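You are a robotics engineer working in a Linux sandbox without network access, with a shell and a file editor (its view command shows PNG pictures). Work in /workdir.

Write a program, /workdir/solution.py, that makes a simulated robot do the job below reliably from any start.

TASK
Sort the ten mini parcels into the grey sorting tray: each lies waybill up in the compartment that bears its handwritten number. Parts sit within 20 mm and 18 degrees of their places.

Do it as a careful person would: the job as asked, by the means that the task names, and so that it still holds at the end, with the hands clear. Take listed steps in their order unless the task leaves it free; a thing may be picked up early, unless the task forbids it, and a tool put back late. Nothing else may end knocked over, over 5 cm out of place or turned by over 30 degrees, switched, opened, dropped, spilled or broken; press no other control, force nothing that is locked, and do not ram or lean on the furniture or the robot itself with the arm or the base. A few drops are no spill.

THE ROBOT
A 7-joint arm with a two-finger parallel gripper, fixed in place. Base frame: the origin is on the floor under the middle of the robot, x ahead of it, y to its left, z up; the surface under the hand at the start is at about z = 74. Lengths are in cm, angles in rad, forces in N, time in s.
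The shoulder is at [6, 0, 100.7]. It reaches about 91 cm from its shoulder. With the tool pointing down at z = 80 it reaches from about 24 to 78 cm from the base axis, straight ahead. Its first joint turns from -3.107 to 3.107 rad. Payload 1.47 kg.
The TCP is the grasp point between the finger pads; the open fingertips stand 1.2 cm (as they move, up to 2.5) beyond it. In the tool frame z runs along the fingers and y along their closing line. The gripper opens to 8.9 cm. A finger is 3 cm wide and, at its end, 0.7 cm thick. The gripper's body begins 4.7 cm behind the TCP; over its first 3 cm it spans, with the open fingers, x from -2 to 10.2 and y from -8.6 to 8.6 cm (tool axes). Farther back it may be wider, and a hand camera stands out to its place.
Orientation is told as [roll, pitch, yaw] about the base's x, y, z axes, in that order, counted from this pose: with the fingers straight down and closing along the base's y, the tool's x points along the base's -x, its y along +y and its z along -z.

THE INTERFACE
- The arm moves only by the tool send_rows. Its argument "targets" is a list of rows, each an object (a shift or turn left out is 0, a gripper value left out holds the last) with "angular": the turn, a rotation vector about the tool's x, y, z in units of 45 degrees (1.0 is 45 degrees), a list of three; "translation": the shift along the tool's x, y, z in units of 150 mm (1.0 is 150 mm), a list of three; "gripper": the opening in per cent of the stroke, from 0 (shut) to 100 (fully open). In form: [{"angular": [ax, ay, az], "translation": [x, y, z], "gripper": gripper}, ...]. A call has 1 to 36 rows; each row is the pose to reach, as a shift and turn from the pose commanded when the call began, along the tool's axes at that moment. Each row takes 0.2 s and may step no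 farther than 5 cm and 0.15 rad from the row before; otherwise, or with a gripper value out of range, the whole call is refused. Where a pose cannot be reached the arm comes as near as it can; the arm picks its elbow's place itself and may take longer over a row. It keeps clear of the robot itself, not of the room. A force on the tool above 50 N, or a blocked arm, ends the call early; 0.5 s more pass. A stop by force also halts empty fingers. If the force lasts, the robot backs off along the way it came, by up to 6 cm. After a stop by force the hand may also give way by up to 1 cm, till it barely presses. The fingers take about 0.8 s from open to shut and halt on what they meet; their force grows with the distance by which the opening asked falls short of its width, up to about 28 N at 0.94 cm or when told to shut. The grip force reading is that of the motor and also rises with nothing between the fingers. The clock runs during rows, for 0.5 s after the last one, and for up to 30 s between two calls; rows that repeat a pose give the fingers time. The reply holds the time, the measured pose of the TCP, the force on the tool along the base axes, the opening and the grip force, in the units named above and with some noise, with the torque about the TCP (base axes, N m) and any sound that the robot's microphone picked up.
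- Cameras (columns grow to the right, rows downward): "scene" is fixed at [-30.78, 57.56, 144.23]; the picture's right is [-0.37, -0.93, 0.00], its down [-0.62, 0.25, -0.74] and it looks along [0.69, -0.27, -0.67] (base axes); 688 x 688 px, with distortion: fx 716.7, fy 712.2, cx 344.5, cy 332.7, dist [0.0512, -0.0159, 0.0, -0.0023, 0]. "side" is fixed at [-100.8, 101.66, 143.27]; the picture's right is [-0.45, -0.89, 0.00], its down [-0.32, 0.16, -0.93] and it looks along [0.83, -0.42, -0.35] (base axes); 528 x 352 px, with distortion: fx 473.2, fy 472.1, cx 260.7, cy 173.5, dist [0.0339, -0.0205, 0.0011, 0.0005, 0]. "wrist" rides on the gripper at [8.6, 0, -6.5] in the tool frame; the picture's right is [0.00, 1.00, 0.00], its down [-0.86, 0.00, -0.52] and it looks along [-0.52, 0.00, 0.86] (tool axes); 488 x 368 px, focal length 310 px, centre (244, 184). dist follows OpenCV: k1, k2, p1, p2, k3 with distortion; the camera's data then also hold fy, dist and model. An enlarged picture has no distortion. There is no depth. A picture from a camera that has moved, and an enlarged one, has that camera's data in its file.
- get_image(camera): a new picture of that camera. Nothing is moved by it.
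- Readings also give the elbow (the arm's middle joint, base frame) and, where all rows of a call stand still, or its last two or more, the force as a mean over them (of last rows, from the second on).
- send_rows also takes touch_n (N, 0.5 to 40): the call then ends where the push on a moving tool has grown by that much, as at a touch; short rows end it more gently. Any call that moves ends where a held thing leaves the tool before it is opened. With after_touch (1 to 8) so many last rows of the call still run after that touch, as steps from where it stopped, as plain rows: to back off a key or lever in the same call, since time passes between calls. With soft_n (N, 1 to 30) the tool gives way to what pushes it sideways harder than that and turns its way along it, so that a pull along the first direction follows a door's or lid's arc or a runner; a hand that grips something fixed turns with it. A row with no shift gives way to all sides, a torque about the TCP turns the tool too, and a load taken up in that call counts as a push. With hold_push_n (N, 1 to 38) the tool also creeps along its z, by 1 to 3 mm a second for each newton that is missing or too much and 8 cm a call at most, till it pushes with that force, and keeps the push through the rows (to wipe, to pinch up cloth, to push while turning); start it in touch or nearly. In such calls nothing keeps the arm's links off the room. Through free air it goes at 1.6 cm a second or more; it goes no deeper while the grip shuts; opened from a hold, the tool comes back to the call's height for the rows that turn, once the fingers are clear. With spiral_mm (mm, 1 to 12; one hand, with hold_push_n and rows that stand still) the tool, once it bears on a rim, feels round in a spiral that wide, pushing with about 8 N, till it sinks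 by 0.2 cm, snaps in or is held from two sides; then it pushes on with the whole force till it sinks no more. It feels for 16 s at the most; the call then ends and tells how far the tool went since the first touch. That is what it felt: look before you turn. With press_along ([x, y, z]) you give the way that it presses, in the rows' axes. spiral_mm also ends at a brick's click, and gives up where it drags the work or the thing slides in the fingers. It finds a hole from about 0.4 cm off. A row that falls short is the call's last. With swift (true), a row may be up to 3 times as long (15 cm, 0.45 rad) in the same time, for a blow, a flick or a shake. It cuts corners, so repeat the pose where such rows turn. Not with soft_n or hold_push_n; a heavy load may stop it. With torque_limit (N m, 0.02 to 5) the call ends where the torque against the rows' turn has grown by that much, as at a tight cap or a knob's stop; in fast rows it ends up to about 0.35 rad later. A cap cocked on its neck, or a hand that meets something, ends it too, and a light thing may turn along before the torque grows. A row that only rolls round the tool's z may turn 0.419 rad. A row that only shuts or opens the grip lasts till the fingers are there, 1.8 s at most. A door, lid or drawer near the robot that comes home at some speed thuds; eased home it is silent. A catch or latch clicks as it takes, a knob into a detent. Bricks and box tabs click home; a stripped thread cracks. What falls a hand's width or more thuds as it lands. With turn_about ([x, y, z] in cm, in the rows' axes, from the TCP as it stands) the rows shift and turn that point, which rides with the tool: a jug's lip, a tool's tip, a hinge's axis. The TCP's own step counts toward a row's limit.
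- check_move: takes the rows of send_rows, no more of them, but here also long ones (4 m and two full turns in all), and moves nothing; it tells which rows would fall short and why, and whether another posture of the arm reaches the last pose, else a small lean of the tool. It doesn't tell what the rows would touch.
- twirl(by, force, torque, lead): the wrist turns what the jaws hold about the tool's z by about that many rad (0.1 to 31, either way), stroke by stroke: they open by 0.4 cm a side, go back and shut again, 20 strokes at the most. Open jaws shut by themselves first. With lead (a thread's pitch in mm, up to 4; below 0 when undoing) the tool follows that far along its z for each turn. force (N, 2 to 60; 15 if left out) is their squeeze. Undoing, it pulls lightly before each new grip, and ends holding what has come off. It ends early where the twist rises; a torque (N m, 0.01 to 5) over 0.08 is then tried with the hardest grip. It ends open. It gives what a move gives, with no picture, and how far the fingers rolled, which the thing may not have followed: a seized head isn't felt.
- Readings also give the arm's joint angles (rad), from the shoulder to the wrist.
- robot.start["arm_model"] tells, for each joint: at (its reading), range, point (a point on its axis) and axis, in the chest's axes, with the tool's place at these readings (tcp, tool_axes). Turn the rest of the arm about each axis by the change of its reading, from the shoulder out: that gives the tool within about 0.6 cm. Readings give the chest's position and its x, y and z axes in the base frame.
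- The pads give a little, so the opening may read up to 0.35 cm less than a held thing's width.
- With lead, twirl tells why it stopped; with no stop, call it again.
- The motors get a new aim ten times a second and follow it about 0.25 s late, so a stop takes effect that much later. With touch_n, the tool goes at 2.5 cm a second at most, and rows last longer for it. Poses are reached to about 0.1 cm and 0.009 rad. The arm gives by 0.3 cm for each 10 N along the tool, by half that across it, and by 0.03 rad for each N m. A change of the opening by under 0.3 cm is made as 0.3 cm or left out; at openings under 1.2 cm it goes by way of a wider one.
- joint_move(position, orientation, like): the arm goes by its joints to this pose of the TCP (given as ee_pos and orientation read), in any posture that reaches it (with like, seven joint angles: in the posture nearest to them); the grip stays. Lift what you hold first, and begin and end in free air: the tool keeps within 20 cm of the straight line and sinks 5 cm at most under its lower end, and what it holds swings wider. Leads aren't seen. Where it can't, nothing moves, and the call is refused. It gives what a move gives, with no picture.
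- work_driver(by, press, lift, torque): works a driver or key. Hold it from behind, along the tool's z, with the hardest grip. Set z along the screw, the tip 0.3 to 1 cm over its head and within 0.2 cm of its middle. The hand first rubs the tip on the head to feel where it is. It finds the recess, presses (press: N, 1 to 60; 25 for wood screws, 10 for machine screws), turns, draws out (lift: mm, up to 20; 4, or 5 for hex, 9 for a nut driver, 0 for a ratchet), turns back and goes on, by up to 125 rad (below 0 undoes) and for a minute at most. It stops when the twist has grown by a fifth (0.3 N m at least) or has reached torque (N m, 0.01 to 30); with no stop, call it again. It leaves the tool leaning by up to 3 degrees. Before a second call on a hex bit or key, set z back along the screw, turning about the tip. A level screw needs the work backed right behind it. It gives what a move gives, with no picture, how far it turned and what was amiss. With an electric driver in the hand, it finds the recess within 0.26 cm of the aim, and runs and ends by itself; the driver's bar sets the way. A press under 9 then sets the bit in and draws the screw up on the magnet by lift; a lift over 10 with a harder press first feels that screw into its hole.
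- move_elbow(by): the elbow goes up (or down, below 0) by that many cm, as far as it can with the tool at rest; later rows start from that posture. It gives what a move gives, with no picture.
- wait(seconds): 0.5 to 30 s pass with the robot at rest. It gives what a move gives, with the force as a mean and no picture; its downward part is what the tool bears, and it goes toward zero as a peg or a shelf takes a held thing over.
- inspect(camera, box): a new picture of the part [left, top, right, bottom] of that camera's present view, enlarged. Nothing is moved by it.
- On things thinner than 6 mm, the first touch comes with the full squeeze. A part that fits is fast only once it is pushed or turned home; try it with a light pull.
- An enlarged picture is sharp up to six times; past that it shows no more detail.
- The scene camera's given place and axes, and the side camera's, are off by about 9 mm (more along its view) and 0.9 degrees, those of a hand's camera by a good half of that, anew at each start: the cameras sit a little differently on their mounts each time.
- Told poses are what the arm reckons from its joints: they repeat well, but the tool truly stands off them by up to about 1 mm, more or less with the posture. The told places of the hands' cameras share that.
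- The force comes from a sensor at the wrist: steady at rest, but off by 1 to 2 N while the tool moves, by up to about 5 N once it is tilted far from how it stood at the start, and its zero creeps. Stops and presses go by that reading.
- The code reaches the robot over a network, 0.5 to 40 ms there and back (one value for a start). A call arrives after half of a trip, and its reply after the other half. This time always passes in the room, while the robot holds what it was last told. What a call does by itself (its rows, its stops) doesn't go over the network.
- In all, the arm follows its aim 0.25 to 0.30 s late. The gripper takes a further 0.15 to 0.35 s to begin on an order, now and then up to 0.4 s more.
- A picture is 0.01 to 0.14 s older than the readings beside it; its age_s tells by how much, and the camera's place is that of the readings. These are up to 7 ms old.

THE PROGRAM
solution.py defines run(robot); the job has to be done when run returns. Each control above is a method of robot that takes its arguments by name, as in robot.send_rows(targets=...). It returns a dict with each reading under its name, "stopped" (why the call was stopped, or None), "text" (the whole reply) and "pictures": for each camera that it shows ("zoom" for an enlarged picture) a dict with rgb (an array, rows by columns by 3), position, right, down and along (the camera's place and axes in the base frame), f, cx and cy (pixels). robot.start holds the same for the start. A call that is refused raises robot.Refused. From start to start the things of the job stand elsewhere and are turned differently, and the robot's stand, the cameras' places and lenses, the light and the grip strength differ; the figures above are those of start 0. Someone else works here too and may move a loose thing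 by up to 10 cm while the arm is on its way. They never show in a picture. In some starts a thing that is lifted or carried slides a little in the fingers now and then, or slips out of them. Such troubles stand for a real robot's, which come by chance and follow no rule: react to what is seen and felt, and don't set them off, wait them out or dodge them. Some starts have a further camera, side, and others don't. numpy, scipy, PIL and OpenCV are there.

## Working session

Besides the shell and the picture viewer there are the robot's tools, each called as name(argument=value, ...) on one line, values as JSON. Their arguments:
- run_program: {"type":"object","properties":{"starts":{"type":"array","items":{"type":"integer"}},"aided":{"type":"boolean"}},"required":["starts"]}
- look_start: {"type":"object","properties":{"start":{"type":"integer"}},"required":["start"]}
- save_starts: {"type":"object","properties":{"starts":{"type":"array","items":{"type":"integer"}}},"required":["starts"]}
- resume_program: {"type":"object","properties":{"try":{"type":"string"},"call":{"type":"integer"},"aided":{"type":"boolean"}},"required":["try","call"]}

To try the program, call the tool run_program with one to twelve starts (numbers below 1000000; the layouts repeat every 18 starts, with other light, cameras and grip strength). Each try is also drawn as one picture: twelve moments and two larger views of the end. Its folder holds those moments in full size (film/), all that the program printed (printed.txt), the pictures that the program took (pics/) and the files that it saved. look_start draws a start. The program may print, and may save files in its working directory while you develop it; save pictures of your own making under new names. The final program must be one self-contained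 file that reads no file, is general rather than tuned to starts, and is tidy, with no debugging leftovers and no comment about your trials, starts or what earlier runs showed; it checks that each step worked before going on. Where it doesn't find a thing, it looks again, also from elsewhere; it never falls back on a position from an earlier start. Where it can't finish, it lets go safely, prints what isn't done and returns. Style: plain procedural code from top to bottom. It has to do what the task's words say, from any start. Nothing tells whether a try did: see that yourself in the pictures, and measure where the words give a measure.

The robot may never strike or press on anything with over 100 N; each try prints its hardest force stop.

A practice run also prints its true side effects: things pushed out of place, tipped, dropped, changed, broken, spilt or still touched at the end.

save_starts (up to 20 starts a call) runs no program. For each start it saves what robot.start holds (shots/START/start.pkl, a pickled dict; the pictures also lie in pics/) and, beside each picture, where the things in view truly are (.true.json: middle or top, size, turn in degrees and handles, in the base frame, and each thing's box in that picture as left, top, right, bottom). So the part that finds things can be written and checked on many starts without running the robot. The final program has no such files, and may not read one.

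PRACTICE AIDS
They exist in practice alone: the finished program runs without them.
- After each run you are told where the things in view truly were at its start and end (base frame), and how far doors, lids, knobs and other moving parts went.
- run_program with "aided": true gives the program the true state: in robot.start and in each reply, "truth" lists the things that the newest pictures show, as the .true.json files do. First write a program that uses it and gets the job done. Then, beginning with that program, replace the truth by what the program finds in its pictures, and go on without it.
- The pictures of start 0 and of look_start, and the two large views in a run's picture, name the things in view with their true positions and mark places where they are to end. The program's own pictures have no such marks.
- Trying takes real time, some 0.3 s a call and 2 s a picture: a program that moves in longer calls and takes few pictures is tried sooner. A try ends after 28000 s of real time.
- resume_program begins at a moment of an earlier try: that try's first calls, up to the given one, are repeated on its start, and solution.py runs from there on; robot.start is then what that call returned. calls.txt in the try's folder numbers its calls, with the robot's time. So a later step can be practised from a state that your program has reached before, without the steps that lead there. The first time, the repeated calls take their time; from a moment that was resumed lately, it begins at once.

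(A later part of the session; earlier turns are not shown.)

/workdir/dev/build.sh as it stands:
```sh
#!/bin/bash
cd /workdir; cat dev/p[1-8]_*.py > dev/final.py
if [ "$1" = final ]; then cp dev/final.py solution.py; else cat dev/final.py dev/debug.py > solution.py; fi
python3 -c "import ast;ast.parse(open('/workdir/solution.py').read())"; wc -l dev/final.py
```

```bash
cd /workdir && dev/build.sh && cat dev/debug.py
```

```text
2019 dev/final.py


# ======== development logging (not part of the final program)
import pickle, time, traceback, os
_log=open('log.txt','w'); _t0=time.time(); _S=[None]; _pics=[]; _events=[]
np.set_printoptions(precision=2,suppress=True,linewidth=200)
def L(*a):
    print(f'[{time.time()-_t0:5.0f} c{_calls[0]}]',*a,file=_log,flush=True)
_calls=[0]
def desc(s,p):
    if p is None: return 'None'
    x=local(s.table.pose,p.pose[:3,3]); n=getattr(p,'place',None)
    return f"#{s.numbers[n] if n is not None else '?'} tb({x[0]:.1f},{x[1]:.1f}) z{p.pose[2,3]-s.floor:.2f} up{p.pose[2,:3]} size{p.size}"
def eul(T): return np.degrees(Rotation.from_matrix(T[:3,:3]@TOOL_DOWN).as_euler('ZXY')).round(0)
def _wrap(name,after=None,before=None):
    f=globals()[name]
    def g(*a,**k):
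        if before: before(*a,**k)
        t=time.time(); r=f(*a,**k)
        if after: after(r,time.time()-t,*a,**k)
        return r
    globals()[name]=g
def _state(s):
    import copy
    return copy.deepcopy({k:v for k,v in vars(s).items() if k not in('robot','digits','chance','sighting')})
def _wv(r,t,s,picture):
    if not any(p is picture for p,_ in _pics): _pics.append((picture,dict(call=_calls[0],state=_state(s))))
_wrap('wrist_view',_wv)
_wrap('get_bearings',lambda r,t,s:(L('bearings corr',s.correction[:3,3],np.degrees(Rotation.from_matrix(s.correction[:3,:3]).as_rotvec()),'floor',round(s.floor,2),'table',s.table.pose[:2,3],s.table.size,'tray',s.tray.pose[:3,3],local(s.table.pose,s.tray.pose[:3,3]),s.numbers),[L('   ',desc(s,p)) for p in s.parcels]))
_wrap('refit_parcel',lambda r,t,s,p,v,*a,**k:L('  refit',len(v),'views good',r.good,'share %.2f'%r.share,'moved %.2f %.2f'%apart(r.box.pose,p.pose),r.box.size))
_wrap('study',lambda r,t,s,p:L('study ->',desc(s,r),'misfit',None if r.misfit is None else np.sort(r.misfit)[:2]),lambda s,p:L('STUDY',desc(s,p),'n',len(s.parcels)))
_wrap('plan_carry',lambda r,t,s,p,g,goals:L(f'  plan {t:.1f}s grasps {len(g)} goals {len(goals.poses)} tray {goals.in_tray} ->',None if r is None else f"grasp {eul(r.grasp.tool)} {getattr(r.grasp,'kind',[0]*4)[3]} open {r.grasp.opening:.1f} cost {r.grasp.cost:.1f} goal {local(s.table.pose,r.goal[:3,3])} up {r.goal[2,:3].round(1)} hand {eul(r.route[-1])} level {(r.route[-1]@r.grasp.hold)[2,3]-r.goal[2,3]:.1f}"))
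_h=[None]; _fit=[None]
def _mh(r,t,s):
    g=s.held[1]; d=np.linalg.inv(frame(origin=_h[0][:3,3]))@g.hold; L('  hold shift',d[:3,3],'turn',np.degrees(Rotation.from_matrix(g.hold[:3,:3]@_h[0][:3,:3].T).as_rotvec()).round(1),'gap',s.gap)
_wrap('follow_print',lambda r,*a:L('  PRINT LOST') if r is None else None)
_wrap('fit_box',lambda r,*a,**k:_fit.__setitem__(0,r))
_wrap('measure_hold',_mh,lambda s:_h.__setitem__(0,s.held[1].hold))
_c=[0]
_wrap('squeeze',lambda r,t,s,w:L('  squeeze',r,'steps',_calls[0]-_c[0],'gap',s.gap,'of %.2f asked %.2f'%(w,s.asked),'F',s.grip) if _calls[0]>_c[0] or s.held is None else None,lambda s,w:_c.__setitem__(0,_calls[0]))
_wrap('lower',lambda r,t,s,tool,*a:L('  lowered',r,'dz %.2f'%(s.tool[2,3]-tool[2,3]),'touch' if s.stopped else 'no touch','F',s.grip,s.joints))
_wrap('follow',lambda r,t,s,poses,**k:None if r or k.get('step')==0.12 else L('  follow stopped',s.stopped,k,'off %.2f %.2f'%apart(s.tool,poses[-1]),s.joints))
_wrap('travel',lambda r,t,s,g:None if r else L('  travel failed',g))
_p=[None]
def _pl(r,t,s,plan):
    p=_p[0]; L('placed',desc(s,p),'sorted',is_sorted(s,p),(np.linalg.inv(compartments(s)[p.place])@p.pose)[:3,3] if p.place is not None else '')
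_wrap('place',_pl,lambda s,plan:_p.__setitem__(0,s.held[0]))
_wrap('search_stray',lambda r,t,s,*a:L('  stray',desc(s,r),None if r is None else local(s.tray.pose,r.pose[:3,3])))
_wrap('plan_slide',lambda r,t,s,p:L('  SLIDE',None if r is None else (r.shift[:3,3],eul(r.tool))))
_wrap('take_stock',lambda r,t,s:L('STOCK',len(s.parcels)))
_wrap('inspect_tray',lambda r,t,s:(L('INSPECT',r),[L('   ',desc(s,p),(np.linalg.inv(compartments(s)[p.place])@p.pose)[:3,3] if p.place is not None else '') for p in s.parcels]))
_ti=Trouble.__init__
def _tinit(self,m): _ti(self,m); L('TROUBLE',m); _events.append(m)
Trouble.__init__=_tinit
class _Robot:
    def __init__(s,r): s._r=r; s.start=r.start; s.Refused=r.Refused
    def __getattr__(s,n):
        def f(**k):
            _calls[0]+=1
            try: r=getattr(s._r,n)(**k)
            except s._r.Refused as e: L('  REFUSED',n,e); raise
            extra=[x for x in r if x not in ('stopped','text','t','ee_pos','orientation','force','mean force','wrist_torque','finger_gap','grasp_force','joint angles','elbow','chest position','chest axes','pictures','truth','taken',"joints allow a turn about the tool's z of") and 'times' not in x and x!='stops so far' and not x.startswith('stopped in row')]
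            if extra: L('  extra',n,{x:r[x] for x in extra})
            return r
        return f
_run=run
def run(robot):
    try: _run(_Robot(robot))
    finally:
        L('END'); pickle.dump([({k:v for k,v in p.items() if k!='rgb'},m) for p,m in _pics],open('pics.pkl','wb'))
_wrap('calibrate',lambda r,t,s,*a:L('calibrate',r,_fit[0].good,'%.2f'%_fit[0].share,s.tray.pose[:3,3]))
_wrap('is_gone',lambda r,t,p,*a:L('  GONE',p.place,p.pose[:3,3]) if r else None)
```

run_program(starts=[27,28,92])

```text
start 27: the program ran to its end; ended at 762 s after 535 calls; force stops 0; side effects: none; picture: runs/025_start27/film.png
truly, at the start (base frame, cm): 
truly, at the end (base frame, cm): sorting tray middle [45.0, 41.5, 74.9], turned -41.0 degrees; mini parcel middle [30.1, 46.8, 76.4], turned 138.0 degrees; mini parcel middle [52.0, 27.6, 76.2], turned -42.0 degrees; mini parcel middle [49.1, 46.0, 76.7], turned -42.0 degrees; mini parcel middle [41.2, 37.1, 76.5], turned 139.0 degrees; mini parcel middle [59.8, 36.4, 76.1], turned 138.0 degrees; mini parcel middle [38.1, 55.4, 76.3], turned -43.0 degrees; mini parcel middle [43.7, 50.8, 76.6], turned 138.0 degrees; mini parcel middle [35.7, 41.8, 76.8], turned -40.0 degrees; mini parcel middle [54.5, 41.2, 76.4], turned -42.0 degrees; mini parcel middle [46.7, 32.4, 76.1], turned 139.0 degrees
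Trying again: a parcel slipped out of the fingers.
All ten parcels lie waybill up in their compartments.

start 28: the program ran to its end; ended at 764 s after 539 calls; force stops 0; side effects: none; picture: runs/025_start28/film.png
truly, at the start (base frame, cm): 
truly, at the end (base frame, cm): sorting tray middle [44.7, 32.5, 74.9], turned -46.0 degrees; mini parcel middle [30.4, 39.0, 76.4], turned 133.0 degrees; mini parcel middle [50.3, 18.0, 76.2], turned -46.0 degrees; mini parcel middle [48.9, 36.6, 76.7], turned 134.0 degrees; mini parcel middle [40.4, 28.4, 76.5], turned 134.0 degrees; mini parcel middle [58.7, 26.2, 76.1], turned 134.0 degrees; mini parcel middle [38.9, 46.8, 76.3], turned 133.0 degrees; mini parcel middle [43.9, 41.8, 76.6], turned 134.0 degrees; mini parcel middle [35.4, 33.6, 76.8], turned 135.0 degrees; mini parcel middle [54.0, 31.4, 76.4], turned -48.0 degrees; mini parcel middle [45.2, 23.2, 76.1], turned -46.0 degrees
Trying again: a parcel is no longer where it was.
All ten parcels lie waybill up in their compartments.

start 92: the program ran to its end; ended at 775 s after 546 calls; force stops 0; side effects: none; picture: runs/025_start92/film.png
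truly, at the start (base frame, cm): 
truly, at the end (base frame, cm): sorting tray middle [45.4, 9.4, 74.9], turned 3.0 degrees; mini parcel middle [31.1, 2.6, 76.4], turned -177.0 degrees; mini parcel middle [60.1, 4.5, 76.2], turned -176.0 degrees; mini parcel middle [45.1, 15.4, 76.7], turned 3.0 degrees; mini parcel middle [45.7, 3.7, 76.5], turned -177.0 degrees; mini parcel middle [59.5, 16.3, 76.1], turned 3.0 degrees; mini parcel middle [30.7, 14.6, 76.3], turned -178.0 degrees; mini parcel middle [37.9, 15.2, 76.6], turned -177.0 degrees; mini parcel middle [38.6, 3.3, 76.8], turned -178.0 degrees; mini parcel middle [52.3, 15.7, 76.4], turned -178.0 degrees; mini parcel middle [52.9, 4.0, 76.1], turned 3.0 degrees
All ten parcels lie waybill up in their compartments.
```

```bash
cd /workdir && for r in runs/025_start*; do echo == $r; grep -E "calibrate|GONE|PRINT|TROUBLE|stray|SLIDE|STOCK|INSPECT|lowered False|follow stopped|failed|REFUSED|hold shift|extra" $r/log.txt; grep -A11 INSPECT $r/log.txt | tail -12; done
```

```text
== runs/025_start27
[   43 c48] calibrate True 1012 0.97 [45.16 41.49 74.77]
[   43 c48] calibrate True 2422 0.99 [45.16 41.44 74.79]
[   77 c67]   hold shift [-0.18 -0.    0.54] turn [ 0.2 -0.6 -1.3] gap 5.36
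[  202 c141]   hold shift [-0.02  0.   -0.04] turn [-0.1 -1.   0. ] gap 5.28
[  242 c166]   hold shift [-0.08  0.01 -0.02] turn [-0.4 -0.6 -0.3] gap 5.48
[  284 c192]   hold shift [-0.12 -0.    0.16] turn [ 0.1 -0.5 -0.1] gap 5.08
[  403 c265]   hold shift [ 0.01  0.   -0.02] turn [-0.1 -0.4 -0. ] gap 5.24
[  441 c293]   follow stopped stopped in row 19: the held thing left the tool; the commanded pose is now the measured one {'step': 2.0} off 34.96 0.12 [ 1.08 -0.07  0.08  2.62  0.69  0.26 -0.46]
[  442 c295] TROUBLE a parcel slipped out of the fingers
[  480 c321]   hold shift [-0.08 -0.01  0.03] turn [ 0.3 -0.4 -0. ] gap 5.6
[  522 c349]   hold shift [0.11 0.05 0.27] turn [-2.  -0.4  1.5] gap 5.72
[  555 c375]   hold shift [-0.19  0.    0.1 ] turn [-0.  -0.5 -0.1] gap 5.28
[  665 c447]   hold shift [ 0.03 -0.    0.06] turn [ 0.2 -0.4 -0.1] gap 5.04
[  784 c521]   hold shift [-0.17  0.    0.14] turn [ 0.  -0.3 -0. ] gap 4.84
[  801 c534] INSPECT None
[  801 c534] INSPECT None
[  801 c534]     #63 tb(-5.0,-2.7) z2.60 up[ 0.04 -0.01  1.  ] size[9.06 5.63 4.51] [0.1  0.11 2.3 ]
[  801 c534]     #58 tb(-12.6,-2.5) z2.14 up[ 0.03 -0.01  1.  ] size[10.18  5.49  3.91] [-0.12 -0.33  1.84]
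[  801 c534]     #27 tb(2.2,9.5) z2.42 up[-0.02  0.03  1.  ] size[9.69 5.23 4.62] [-0.19  0.2   2.12]
[  801 c534]     #70 tb(2.1,-2.4) z2.39 up[ 0.03 -0.04  1.  ] size[8.67 5.17 4.18] [-0.12  0.07  2.09]
[  801 c534]     #16 tb(-12.5,9.2) z1.96 up[ 0.04 -0.01  1.  ] size[9.87 5.37 3.75] [ 0.05 -0.1   1.66]
[  801 c534]     #76 tb(9.4,-2.3) z2.22 up[0.03 0.04 1.  ] size[9.27 5.4  3.36] [-0.22  0.17  1.92]
[  801 c534]     #21 tb(-5.2,9.5) z2.34 up[0.02 0.02 1.  ] size[10.43  5.17  4.33] [-0.22 -0.    2.04]
[  801 c534]     #35 tb(9.3,9.4) z2.30 up[ 0.03 -0.01  1.  ] size[9.97 4.99 3.99] [0.   0.09 2.  ]
[  801 c534]     #85 tb(16.6,-2.4) z2.41 up[0.07 0.02 1.  ] size[8.94 4.87 3.67] [-0.07  0.08  2.11]
[  801 c534]     #52 tb(16.5,9.4) z1.91 up[-0.01 -0.01  1.  ] size[10.62  5.57  3.33] [0.   0.07 1.61]
[  802 c535] END
== runs/025_start28
[   50 c50] calibrate True 1072 0.93 [44.54 32.46 75.05]
[   50 c50] calibrate True 2409 0.98 [44.55 32.46 74.99]
[   85 c69]   hold shift [-0.12  0.    0.13] turn [-0.1 -0.4 -0.3] gap 5.39
[  102 c82] TROUBLE a parcel is no longer where it was
[  140 c107]   hold shift [-0.23 -0.01  0.1 ] turn [ 0.6 -1.1  0. ] gap 5.08
[  184 c132]   hold shift [-0.06 -0.    0.11] turn [ 0.1 -0.2  0. ] gap 5.49
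[  316 c207]   hold shift [-0.1  -0.    0.11] turn [ 0.1 -0.7  0.3] gap 5.28
[  359 c235]   hold shift [-0.15 -0.    0.11] turn [ 0.4 -0.8  0.5] gap 5.53
[  410 c264]   hold shift [-0.15 -0.1   0.17] turn [ 0.1 -0.5 -0.2] gap 5.88
[  529 c339]   hold shift [-0.13  0.    0.15] turn [ 0.  -0.7 -0.4] gap 5.21
[  569 c369]   hold shift [-0.05 -0.    0.08] turn [ 0.2 -0.8  0. ] gap 5.28
[  678 c447]   hold shift [-0.16 -0.01  0.09] turn [ 0.5 -0.8 -1.4] gap 4.97
[  798 c525]   hold shift [-0.18 -0.   -0.01] turn [ 0.1 -0.7  0.2] gap 4.87
[  818 c538] INSPECT None
[  818 c538] INSPECT None
[  818 c538]     #52 tb(12.0,9.6) z1.78 up[-0.03  0.01  1.  ] size[10.77  5.74  3.15] [-0.18 -0.22  1.48]
[  818 c538]     #63 tb(-9.3,-2.8) z2.75 up[ 0.01 -0.    1.  ] size[8.92 5.61 4.74] [-0.09 -0.08  2.45]
[  818 c538]     #58 tb(-16.6,-2.8) z2.30 up[-0.02 -0.02  1.  ] size[10.21  5.44  3.79] [-0.15 -0.22  2.  ]
[  818 c538]     #16 tb(-16.7,8.8) z2.15 up[0.08 0.06 0.99] size[9.93 5.45 3.67] [ 0.09 -0.14  1.85]
[  818 c538]     #76 tb(5.0,-2.5) z2.20 up[0.01 0.01 1.  ] size[9.44 5.5  3.22] [-0.1  -0.19  1.9 ]
[  818 c538]     #70 tb(-2.0,-2.6) z2.40 up[ 0.03 -0.03  1.  ] size[8.75 5.19 4.03] [-0.12 -0.05  2.1 ]
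[  818 c538]     #21 tb(-9.6,9.1) z2.56 up[ 0.01 -0.04  1.  ] size[10.45  5.24  4.2 ] [-0.01 -0.19  2.26]
[  818 c538]     #85 tb(12.3,-2.4) z2.46 up[-0.03 -0.03  1.  ] size[8.97 4.94 3.5 ] [-0.1  -0.1   2.16]
[  818 c538]     #35 tb(4.9,9.5) z2.33 up[0.02 0.02 1.  ] size[10.05  5.08  3.84] [-0.18 -0.09  2.03]
[  818 c538]     #27 tb(-2.4,9.5) z2.53 up[-0.02 -0.06  1.  ] size[9.72 5.31 4.44] [-0.29 -0.22  2.23]
[  820 c539] END
== runs/025_start92
[   50 c54] calibrate True 619 0.66 [45.5   9.53 74.95]
[   50 c54] calibrate True 2422 0.99 [45.38  9.52 75.04]
[   82 c73]   hold shift [-0.17  0.01  0.12] turn [-0.6 -0.7 -0.1] gap 5.47
[  122 c99]   hold shift [-0.08  0.    0.05] turn [-0.1 -0.6 -0.4] gap 5.47
[  163 c125]   hold shift [-0.11  0.    0.07] turn [-0.2 -0.   0. ] gap 5.07
[  223 c164]   hold shift [-0.07 -0.02  0.14] turn [ 0.1 -0.5 -0.7] gap 5.41
[  267 c192]   hold shift [-0.07 -0.02  0.01] turn [ 0.1  0.2 -0.1] gap 5.68
[  400 c272]   hold shift [-0.12  0.    0.06] turn [-0.1 -0.5  0.2] gap 5.27
[  513 c347]   hold shift [-0.12 -0.    0.13] turn [ 0.  -0.5  0.1] gap 4.9
[  560 c378]   hold shift [-0.13 -0.    0.07] turn [ 0.1 -0.7  0. ] gap 5.27
[  674 c455]   hold shift [-0.11  0.    0.05] turn [-0.1 -0.4  0. ] gap 5.24
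[  794 c532]   hold shift [-0.08 -0.01  0.04] turn [ 0.3 -0.9 -0.1] gap 5.03
[  814 c545] INSPECT None
[  814 c545] INSPECT None
[  814 c545]     #16 tb(-14.0,-13.4) z2.33 up[-0.01 -0.07  1.  ] size[9.94 5.55 3.55] [0.04 0.1  2.03]
[  814 c545]     #63 tb(-2.3,-6.2) z2.69 up[0.03 0.03 1.  ] size[8.89 5.51 4.82] [ 0.28 -0.02  2.39]
[  814 c545]     #21 tb(-14.2,-6.1) z2.39 up[ 0.   -0.02  1.  ] size[10.41  5.25  4.17] [ 0.31 -0.04  2.09]
[  814 c545]     #58 tb(-2.1,-13.7) z2.33 up[0.02 0.01 1.  ] size[10.17  5.55  3.76] [-0.04  0.2   2.03]
[  814 c545]     #27 tb(-13.7,1.1) z2.60 up[ 0.03 -0.01  1.  ] size[9.63 5.28 4.5 ] [-0.1  -0.02  2.3 ]
[  814 c545]     #76 tb(-2.0,8.1) z2.14 up[0.03 0.05 1.  ] size[9.27 5.39 3.41] [0.19 0.04 1.84]
[  814 c545]     #70 tb(-2.1,0.9) z2.45 up[-0.02 -0.02  1.  ] size[8.59 5.13 4.17] [0.18 0.02 2.15]
[  814 c545]     #52 tb(-13.8,15.5) z1.78 up[0.   0.02 1.  ] size[10.7   5.64  3.29] [ 0.16 -0.01  1.48]
[  814 c545]     #35 tb(-13.7,8.4) z2.29 up[-0.   -0.05  1.  ] size[9.99 4.95 3.97] [-0.07 -0.14  1.99]
[  814 c545]     #85 tb(-1.9,15.4) z2.02 up[ 0.   -0.03  1.  ] size[9.01 4.92 3.47] [ 0.13 -0.05  1.72]
[  815 c546] END
```

View /workdir/runs/025_start27/film.png

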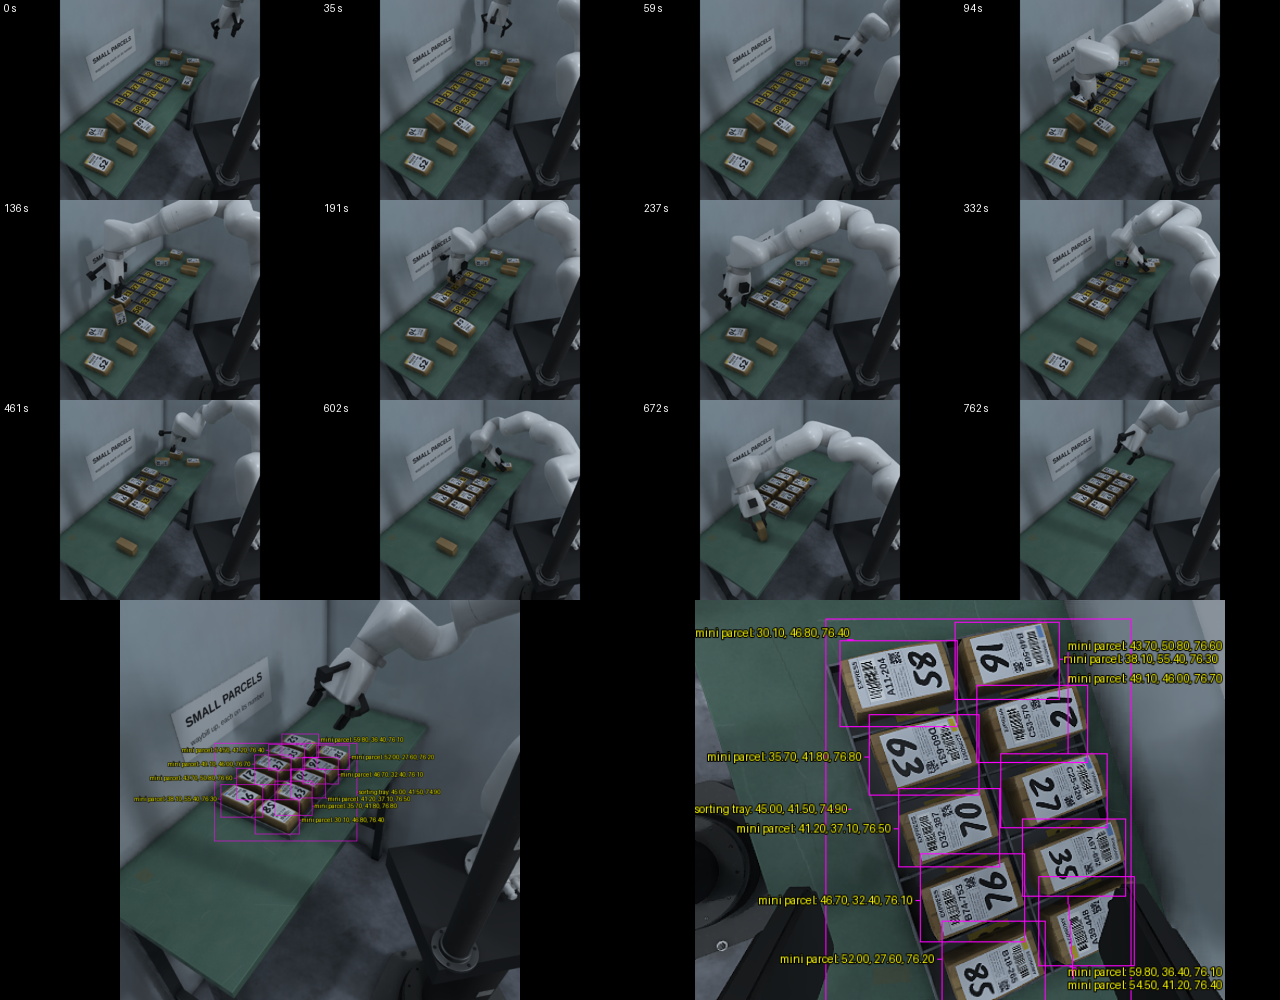

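```bash
cd /workdir && dev/build.sh final && mkdir -p dev/bak4 && cp dev/p[1-8]_*.py dev/bak4/ && awk 'length>104' solution.py | wc -l; python3 -m pyflakes solution.py 2>&1 | head; cat dev/p1_head.py dev/p2_arm.py dev/p3_move.py
```

```text
2019 dev/final.py
0
python3.13: No module named pyflakes
"""Sort ten mini parcels into the tray: waybill up, each on its handwritten number.

Lengths are in cm, angles in rad. A pose is a 4 x 4 matrix in the base frame. A box has a
pose (of its middle) and a size; a parcel's x is its length and its z leaves the waybill.
All that is known of the robot and the room is kept in one record, s.
"""
import contextlib
import itertools
from types import SimpleNamespace as Record

import cv2
import numpy as np
from scipy import interpolate, ndimage, optimize
from scipy.spatial.transform import Rotation

TABLE_Z = 74.0                            # nominal; measured on the tray's foot
TRAY_SIZE = np.array([36.3, 24.1, 1.9])
TRAY_SHEET = 0.3                          # thickness of its floor and walls
COLUMNS, ROWS = 5, 2
COMPARTMENT = (TRAY_SIZE[:2] - TRAY_SHEET) / [COLUMNS, ROWS]
LABEL_SIZE = np.array([5.6, 4.4, 0.01])   # of a compartment's yellow label
LABEL_PLACE = np.array([0, 1.22, 0.15])   # of its face, from the middle of the compartment's floor
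PARCEL_COUNT = 10
SMALLEST, LARGEST = np.array([8.2, 4.5, 3.0]), np.array([11.2, 6.0, 5.1])
ROUNDING = 0.15                           # a parcel's edges lie this far inside its faces
WAYBILL_BORDER = np.array([1.7, 0.7, 0])  # a waybill is about this much smaller than its face
STROKE = 8.9
CAMERA_MAST = np.array([-12.0, 12.0])     # on the robot's own stand
UP = np.array([0.0, 0.0, 1.0])
TOOL_DOWN = np.diag([-1.0, 1.0, -1.0])
CORNERS = np.array(list(itertools.product((-0.5, 0.5), repeat=3)))


class Trouble(Exception):
    """A step did not work out; the text tells which."""


# ---------------------------------------------------------------- geometry

def frame(axes=np.eye(3), origin=(0, 0, 0)):
    axes, origin = np.asarray(axes, float), np.asarray(origin, float)
    pose = np.zeros(np.broadcast_shapes(axes.shape[:-2], origin.shape[:-1]) + (4, 4))
    pose[..., :3, :3], pose[..., :3, 3], pose[..., 3, 3] = axes, origin, 1
    return pose


def turn(vector):
    return Rotation.from_rotvec(vector).as_matrix()


def nudge(step):
    """The pose for a shift and a rotation vector, given as six numbers."""
    return frame(turn(step[3:6]), step[:3])


def raised(pose, height):
    return frame(origin=height * UP) @ pose


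def placed(pose, points):
    return points @ np.swapaxes(pose[..., :3, :3], -1, -2) + pose[..., None, :3, 3]


def local(pose, points):
    return (points - pose[:3, 3]) @ pose[:3, :3]


def unit(vector):
    return vector / np.maximum(np.linalg.norm(vector, axis=-1, keepdims=True), 1e-9)


def wrapped(angle):
    return (angle + np.pi) % (2 * np.pi) - np.pi


def make_box(pose, size):
    return Record(pose=np.array(pose, float), size=np.array(size, float))


def stacked(boxes):
    return np.array([box.pose for box in boxes]), np.array([box.size for box in boxes])


def corners(box):
    return placed(box.pose, CORNERS * box.size)


def half_height(poses, size):
    """How far boxes in these poses reach below their middles."""
    return (np.abs(poses[..., 2, :3]) * size).sum(-1) / 2


def box_distance(box, points):
    """Signed distance of points from a box."""
    over = np.abs(local(box.pose, points)) - box.size / 2
    return np.linalg.norm(np.maximum(over, 0), axis=-1) + np.minimum(over.max(-1), 0)


def apart(a, b):
    """Distance and angle between two poses."""
    return (np.linalg.norm(a[:3, 3] - b[:3, 3]),
            Rotation.from_matrix(a[:3, :3].T @ b[:3, :3]).magnitude())


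# ---------------------------------------------------------------- the arm's model

def read_arm(start):
    model = start["arm_model"]
    chest = frame(np.transpose(start["chest axes"]), start["chest position"])
    axes = unit(np.array(model["axis"]) @ chest[:3, :3].T)
    tool = frame(Rotation.from_matrix(np.transpose(model["tool_axes"])).as_matrix(), model["tcp"])
    low, high = np.transpose(model["range"])
    return Record(at=np.array(model["at"]), low=low, high=high, axes=axes, tool=chest @ tool,
                  points=placed(chest, np.array(model["point"])),
                  cross=np.array([np.cross(np.eye(3), axis) for axis in axes]))


def forward(arm, joints):
    """Tool poses, joint places and joint axes for rows of joint angles."""
    rot, shift = np.tile(np.eye(3), (len(joints), 1, 1)), 0
    angles = (joints - arm.at).T[:, :, None, None]
    points, axes = [], []
    for point, axis, cross, angle in zip(arm.points, arm.axes, arm.cross, angles):
        points.append(rot @ point + shift)
        axes.append(rot @ axis)
        rot = rot @ (np.eye(3) + np.sin(angle) * cross + (1 - np.cos(angle)) * (cross @ cross))
        shift = points[-1] - rot @ point
    return frame(rot, shift) @ arm.tool, np.stack(points, 1), np.stack(axes, 1)


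def solve(arm, joints, goals, steps):
    """Reach the goals with the least joint motion, as the arm does; also tells which got there."""
    for step in range(steps + 1):
        tool, points, axes = forward(arm, joints)
        twist = Rotation.from_matrix(goals[:, :3, :3] @ tool[:, :3, :3].transpose(0, 2, 1))
        error = np.hstack([(goals - tool)[:, :3, 3] / 30, twist.as_rotvec()])
        if step == steps:
            return joints, np.abs(error).max(1) < 0.004
        lever = np.cross(axes, tool[:, None, :3, 3] - points) / 30
        columns = np.concatenate([lever, axes], 2)
        for _ in range(2):
            normal = columns.transpose(0, 2, 1) @ columns + 2e-4 * np.eye(6)
            change = (columns @ np.linalg.solve(normal, error[..., None]))[..., 0]
            change *= 0.5 / np.maximum(np.abs(change).max(1, keepdims=True), 0.5)
            stuck = ((joints >= arm.high) & (change > 0)) | ((joints <= arm.low) & (change < 0))
            if not stuck.any():
                break
            columns = columns * ~stuck[..., None]
        joints = np.clip(joints + change, arm.low, arm.high)


def postures(arm, goals):
    """Elbow-up postures for the goals: which goal each is for, and its joint angles."""
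    if not len(goals):
        return np.zeros(0, int), np.zeros((0, 7))
    wrist = goals[:, :3, 3] - 24 * goals[:, :3, 2] - arm.points[0]
    bearing = np.arctan2(wrist[:, 1], wrist[:, 0])
    roll = wrapped(bearing - np.arctan2(goals[:, 0, 1], -goals[:, 1, 1]))
    seeds = np.tile([0, 0.2, 0, 1.8, 0, 1.1, 0], (len(goals), 1))
    seeds[:, 0], seeds[:, 6] = bearing, roll
    seam = np.flatnonzero(np.abs(roll) > 2.4)
    other = seeds[seam].copy()
    other[:, 6] -= 2 * np.pi * np.sign(roll[seam])
    which = np.r_[np.arange(len(goals)), seam]
    seeds = np.clip(np.vstack([seeds, other]), arm.low, arm.high)
    for _ in range(4):
        seeds = solve(arm, seeds, goals[which], 3)[0]
        seeds[:, 0] += 0.6 * seeds[:, 2] * np.cos(seeds[:, 1])
        seeds[:, 2] *= 0.4
    joints, reached = solve(arm, seeds, goals[which], 12)
    reached &= strain(arm, joints) < 2.5
    return which[reached], joints[reached]


def strain(arm, joints):
    """How awkward a posture is: elbow out, arm stretched, wrist bent back or a joint near its end."""
    room = np.minimum(joints - arm.low, arm.high - joints)
    return (2 * np.abs(np.sin(joints[..., 1]) * np.sin(joints[..., 2]))
            + np.maximum(0.8 - joints[..., 3], 0) * 10 + np.maximum(0.2 - joints[..., 5], 0) * 3
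            + np.maximum(0.25 - room, 0).sum(-1) * 3)


def fingertip(gap):
    """How far the fingertips stand beyond the TCP."""
    return np.interp(gap, [3.7, 5.3, 6.4, 7.7, STROKE], [2.5, 2.3, 2.1, 1.7, 1.2])


def hand_balls(gap):
    """The hand as balls (x, y, z, radius) in the tool frame, the fingers' ones first."""
    y, tip = gap / 2, fingertip(gap)
    half = [(x, y + 0.35, tip - z, 0.35) for x in (-1.25, 0, 1.25) for z in (0.35, 1.5, 2.6, 3.7)]
    half += [(0, y + 0.7, tip - z, 0.6) for z in (1.4, 2.5, 3.6)]
    elbow = np.array([0, 4.9 + 0.33 * gap, tip - 6.2 - 0.2 * gap, 0.9])
    knuckle = np.array([0, y + 1.0, tip - 4.6, 0.9])
    half += [knuckle + (elbow - knuckle) * k for k in (0, 0.33, 0.67, 1)]
    half += [(0, 3.0, -7.0, 2.3), (0, 2.5, -10.5, 3.0), (0, 1.5, -14, 3.8)]
    middle = [(0, 0, -7.0, 2.4), (0, 0, -17, 5.0), (0, 0, -22, 4.5), (0, 0, -26, 4.5),
              (-3.9, 0, -9.2, 2.2), (-3.9, 0, -11, 2.2), (8.8, 0, -7.4, 2.5), (6.0, 0, -11, 1.5)]
    return np.vstack([half, np.array(half) * [1, -1, 1, 1], middle])


def arm_balls(arm, joints):
    """Tool poses, and the arm's links as ball middles and radii."""
    tool, points, axes = forward(arm, joints)
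    elbow, wrist = points[:, 3], points[:, 4]
    middles = [(points[:, 1] + points[:, 2]) / 2, points[:, 2], elbow, wrist - 26 * axes[:, 4],
               wrist - 17 * axes[:, 4], wrist - 9 * axes[:, 4], wrist + 2.5 * axes[:, 5],
               wrist - 2.5 * axes[:, 5], (wrist + points[:, 6]) / 2 - 4 * axes[:, 6]]
    return tool, np.stack(middles, 1), np.array([6.5, 7, 7, 6, 6, 6, 5.5, 5.5, 5])


def room_clearance(s, middles, radii, boxes):
    """Least distance, up to 3, of each set of balls from the table, the walls and the boxes.

    All sides of the table but the robot's count as walls."""
    x, y, z = np.moveaxis(local(s.table.pose, middles), -1, 0)
    length, depth, thickness = s.table.size
    free = np.minimum(length / 2 - np.abs(x), depth / 2 - y) - s.doubt
    free = np.minimum(free, z - thickness / 2)
    for box in boxes:
        low, high = corners(box).min(0) - 3, corners(box).max(0) + 3
        near = middles[..., 2] - radii < high[2]
        for k in range(2):
            near &= (middles[..., k] + radii > low[k]) & (middles[..., k] - radii < high[k])
        free[near] = np.minimum(free[near], box_distance(box, middles[near]))
    return np.minimum((free - radii).min(-1), 3.0)


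def hand_clearance(s, tools, gap, boxes):
    balls = hand_balls(gap)
    return room_clearance(s, placed(tools, balls[:, :3]), balls[:, 3], boxes)


def arm_clearance(s, joints, boxes):
    """Least distance of the links from the room, and of links and hand from the robot's stand."""
    tool, middles, radii = arm_balls(s.arm, joints)
    mast = np.linalg.norm(middles[..., :2] - CAMERA_MAST, axis=-1) - radii - 3.5
    balls = hand_balls(STROKE)
    ends = np.concatenate([placed(tool, balls[:, :3]), middles[:, 5:]], 1)
    reach = np.linalg.norm(ends[..., :2] - s.arm.points[0, :2], axis=-1)
    column = reach - np.r_[balls[:, 3], radii[5:]] - 9
    return np.minimum.reduce([room_clearance(s, middles, radii, boxes), mast.min(1), column.min(1)])


def obstacles(s, but=None):
    return [box for box in [s.tray] + s.parcels if box is not None and box is not but]


# ---------------------------------------------------------------- moving

def note(s, reply):
    """Keep the readings of a reply."""
    axes = Rotation.from_euler("xyz", reply["orientation"]).as_matrix() @ TOOL_DOWN
    s.tool, s.joints = frame(axes, reply["ee_pos"]), np.array(reply["joint angles"])
    s.gap, s.grip, s.stopped = reply["finger_gap"], reply["grasp_force"], reply["stopped"]
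    return reply


def follow(s, poses, step=3.0, angle=0.12, **options):
    """Take the tool along straight lines through the poses; False if the arm was stopped."""
    knots = np.array([s.tool, *poses])
    shifts = np.diff(knots[:, :3, 3], axis=0)
    twists = Rotation.from_matrix(knots[1:, :3, :3] @ knots[:-1, :3, :3].transpose(0, 2, 1)).as_rotvec()
    spans = np.maximum(np.linalg.norm(shifts, axis=1) / step, np.linalg.norm(twists, axis=1) / angle)
    clock = np.r_[0, np.cumsum(spans + 1e-6)]
    places = np.interp(np.linspace(0, clock[-1], int(clock[-1]) + 2)[1:], clock, np.arange(len(knots)))
    leg = np.minimum(places.astype(int), len(spans) - 1)
    share = (places - leg)[:, None]
    path = frame(turn(share * twists[leg]) @ knots[leg, :3, :3],
                 knots[leg, :3, 3] + share * shifts[leg])
    for part in np.array_split(path, int(np.ceil(len(path) / 36))):
        rows = [{"translation": (move[:3, 3] / 15).tolist(),
                 "angular": (Rotation.from_matrix(move[:3, :3]).as_rotvec() * 4 / np.pi).tolist()}
                for move in np.linalg.inv(s.tool) @ part]
        note(s, s.robot.send_rows(targets=rows, **options))
        distance, twist = apart(s.tool, part[-1])
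        if s.stopped or distance > 0.8 or twist > 0.06:
            return False
    return True


def set_grip(s, gap):
    s.asked = float(np.clip(gap, 0, STROKE))
    note(s, s.robot.send_rows(targets=[{"gripper": 100 * s.asked / STROKE}]))


def squeeze(s, width):
    """Close in small steps to a grip that spares a carton; False if nothing that wide is met."""
    while s.grip < 7 and s.gap - s.asked < 0.4:
        if s.gap < width - 0.7:
            return False
        set_grip(s, min(s.asked - 0.31, s.gap - 0.42))
    return True


def joint_way(s, goal):
    """Postures that lead the empty hand to a goal posture clear of everything, or None."""
    boxes, shares = obstacles(s), np.linspace(0, 1, 21)[:, None]

    def clearance(joints):
        tools = forward(s.arm, joints)[0]
        return np.minimum(hand_clearance(s, tools, s.gap, boxes), arm_clearance(s, joints, boxes))

    ends = clearance(np.array([s.joints, goal])) - 0.2
    needed = np.minimum(np.minimum(ends[0] + 8 * shares, ends[1] + 8 * (1 - shares)), 2.5)[:, 0]
    if (clearance(s.joints + shares * (goal - s.joints)) >= needed).all():
        return [goal]
    rng = np.random.default_rng(0)
    for spread in (0.15, 0.3, 0.5):
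        detours = rng.normal(0, spread, (60, 7)) * [1, 1, 0.3, 1, 0.6, 1, 1]
        for detour in sorted(detours, key=np.linalg.norm):
            vias = [np.clip(s.joints + k * (goal - s.joints) + detour, s.arm.low, s.arm.high)
                    for k in (0.15, 0.85)]
            knots = np.array([s.joints, *vias, goal])
            line = [np.interp(shares[:, 0], [0, 0.2, 0.8, 1], column) for column in knots.T]
            if (clearance(np.transpose(line)) >= needed).all():
                return vias + [goal]
    return None


def travel(s, goal):
    """Go to a posture by the joints; False if there is no way."""
    way = joint_way(s, goal)
    for joints in way or []:
        tool = forward(s.arm, joints[None])[0][0]
        angles = Rotation.from_matrix(tool[:3, :3] @ TOOL_DOWN).as_euler("xyz")
        try:
            note(s, s.robot.joint_move(position=tool[:3, 3].tolist(), orientation=angles.tolist(),
                                       like=joints.tolist()))
        except s.robot.Refused:
            return False
        if s.stopped:
            raise Trouble(f"the arm was stopped on its way: {s.stopped}")
    return way is not None


def aim_camera(s, target, eyes):
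    """Look at the target, with open fingers, from about the first eye place that can be taken."""
    eyes = np.array(eyes)
    spins = np.arange(12) * np.pi / 6
    along = np.repeat(unit(target - eyes), len(spins), 0)
    level = np.tile(np.c_[np.cos(spins), np.sin(spins), 0 * spins], (len(eyes), 1))
    right = unit(np.cross(level, along))
    cameras = frame(np.stack([right, np.cross(along, right), along], 2),
                    np.repeat(eyes, len(spins), 0))
    tools = cameras @ np.linalg.inv(s.mount)
    boxes = obstacles(s)
    usable = np.flatnonzero((hand_clearance(s, tools, STROKE, boxes) > 2.5)
                            & (tools[:, 2, 2] < -0.6))
    if not len(usable):
        return False
    which, joints = postures(s.arm, tools[usable])
    which = usable[which]
    cost = (np.abs(joints - s.joints).max(1) + strain(s.arm, joints) + 4 * tools[which, 2, 2]
            + 3 * (which // len(spins)))
    clear = arm_clearance(s, joints, boxes) > 2.5
    arrived = any(travel(s, joints[k]) for k in [k for k in np.argsort(cost) if clear[k]][:4])
    if arrived and s.gap < STROKE - 0.15:
        set_grip(s, STROKE)
    return arrived
```

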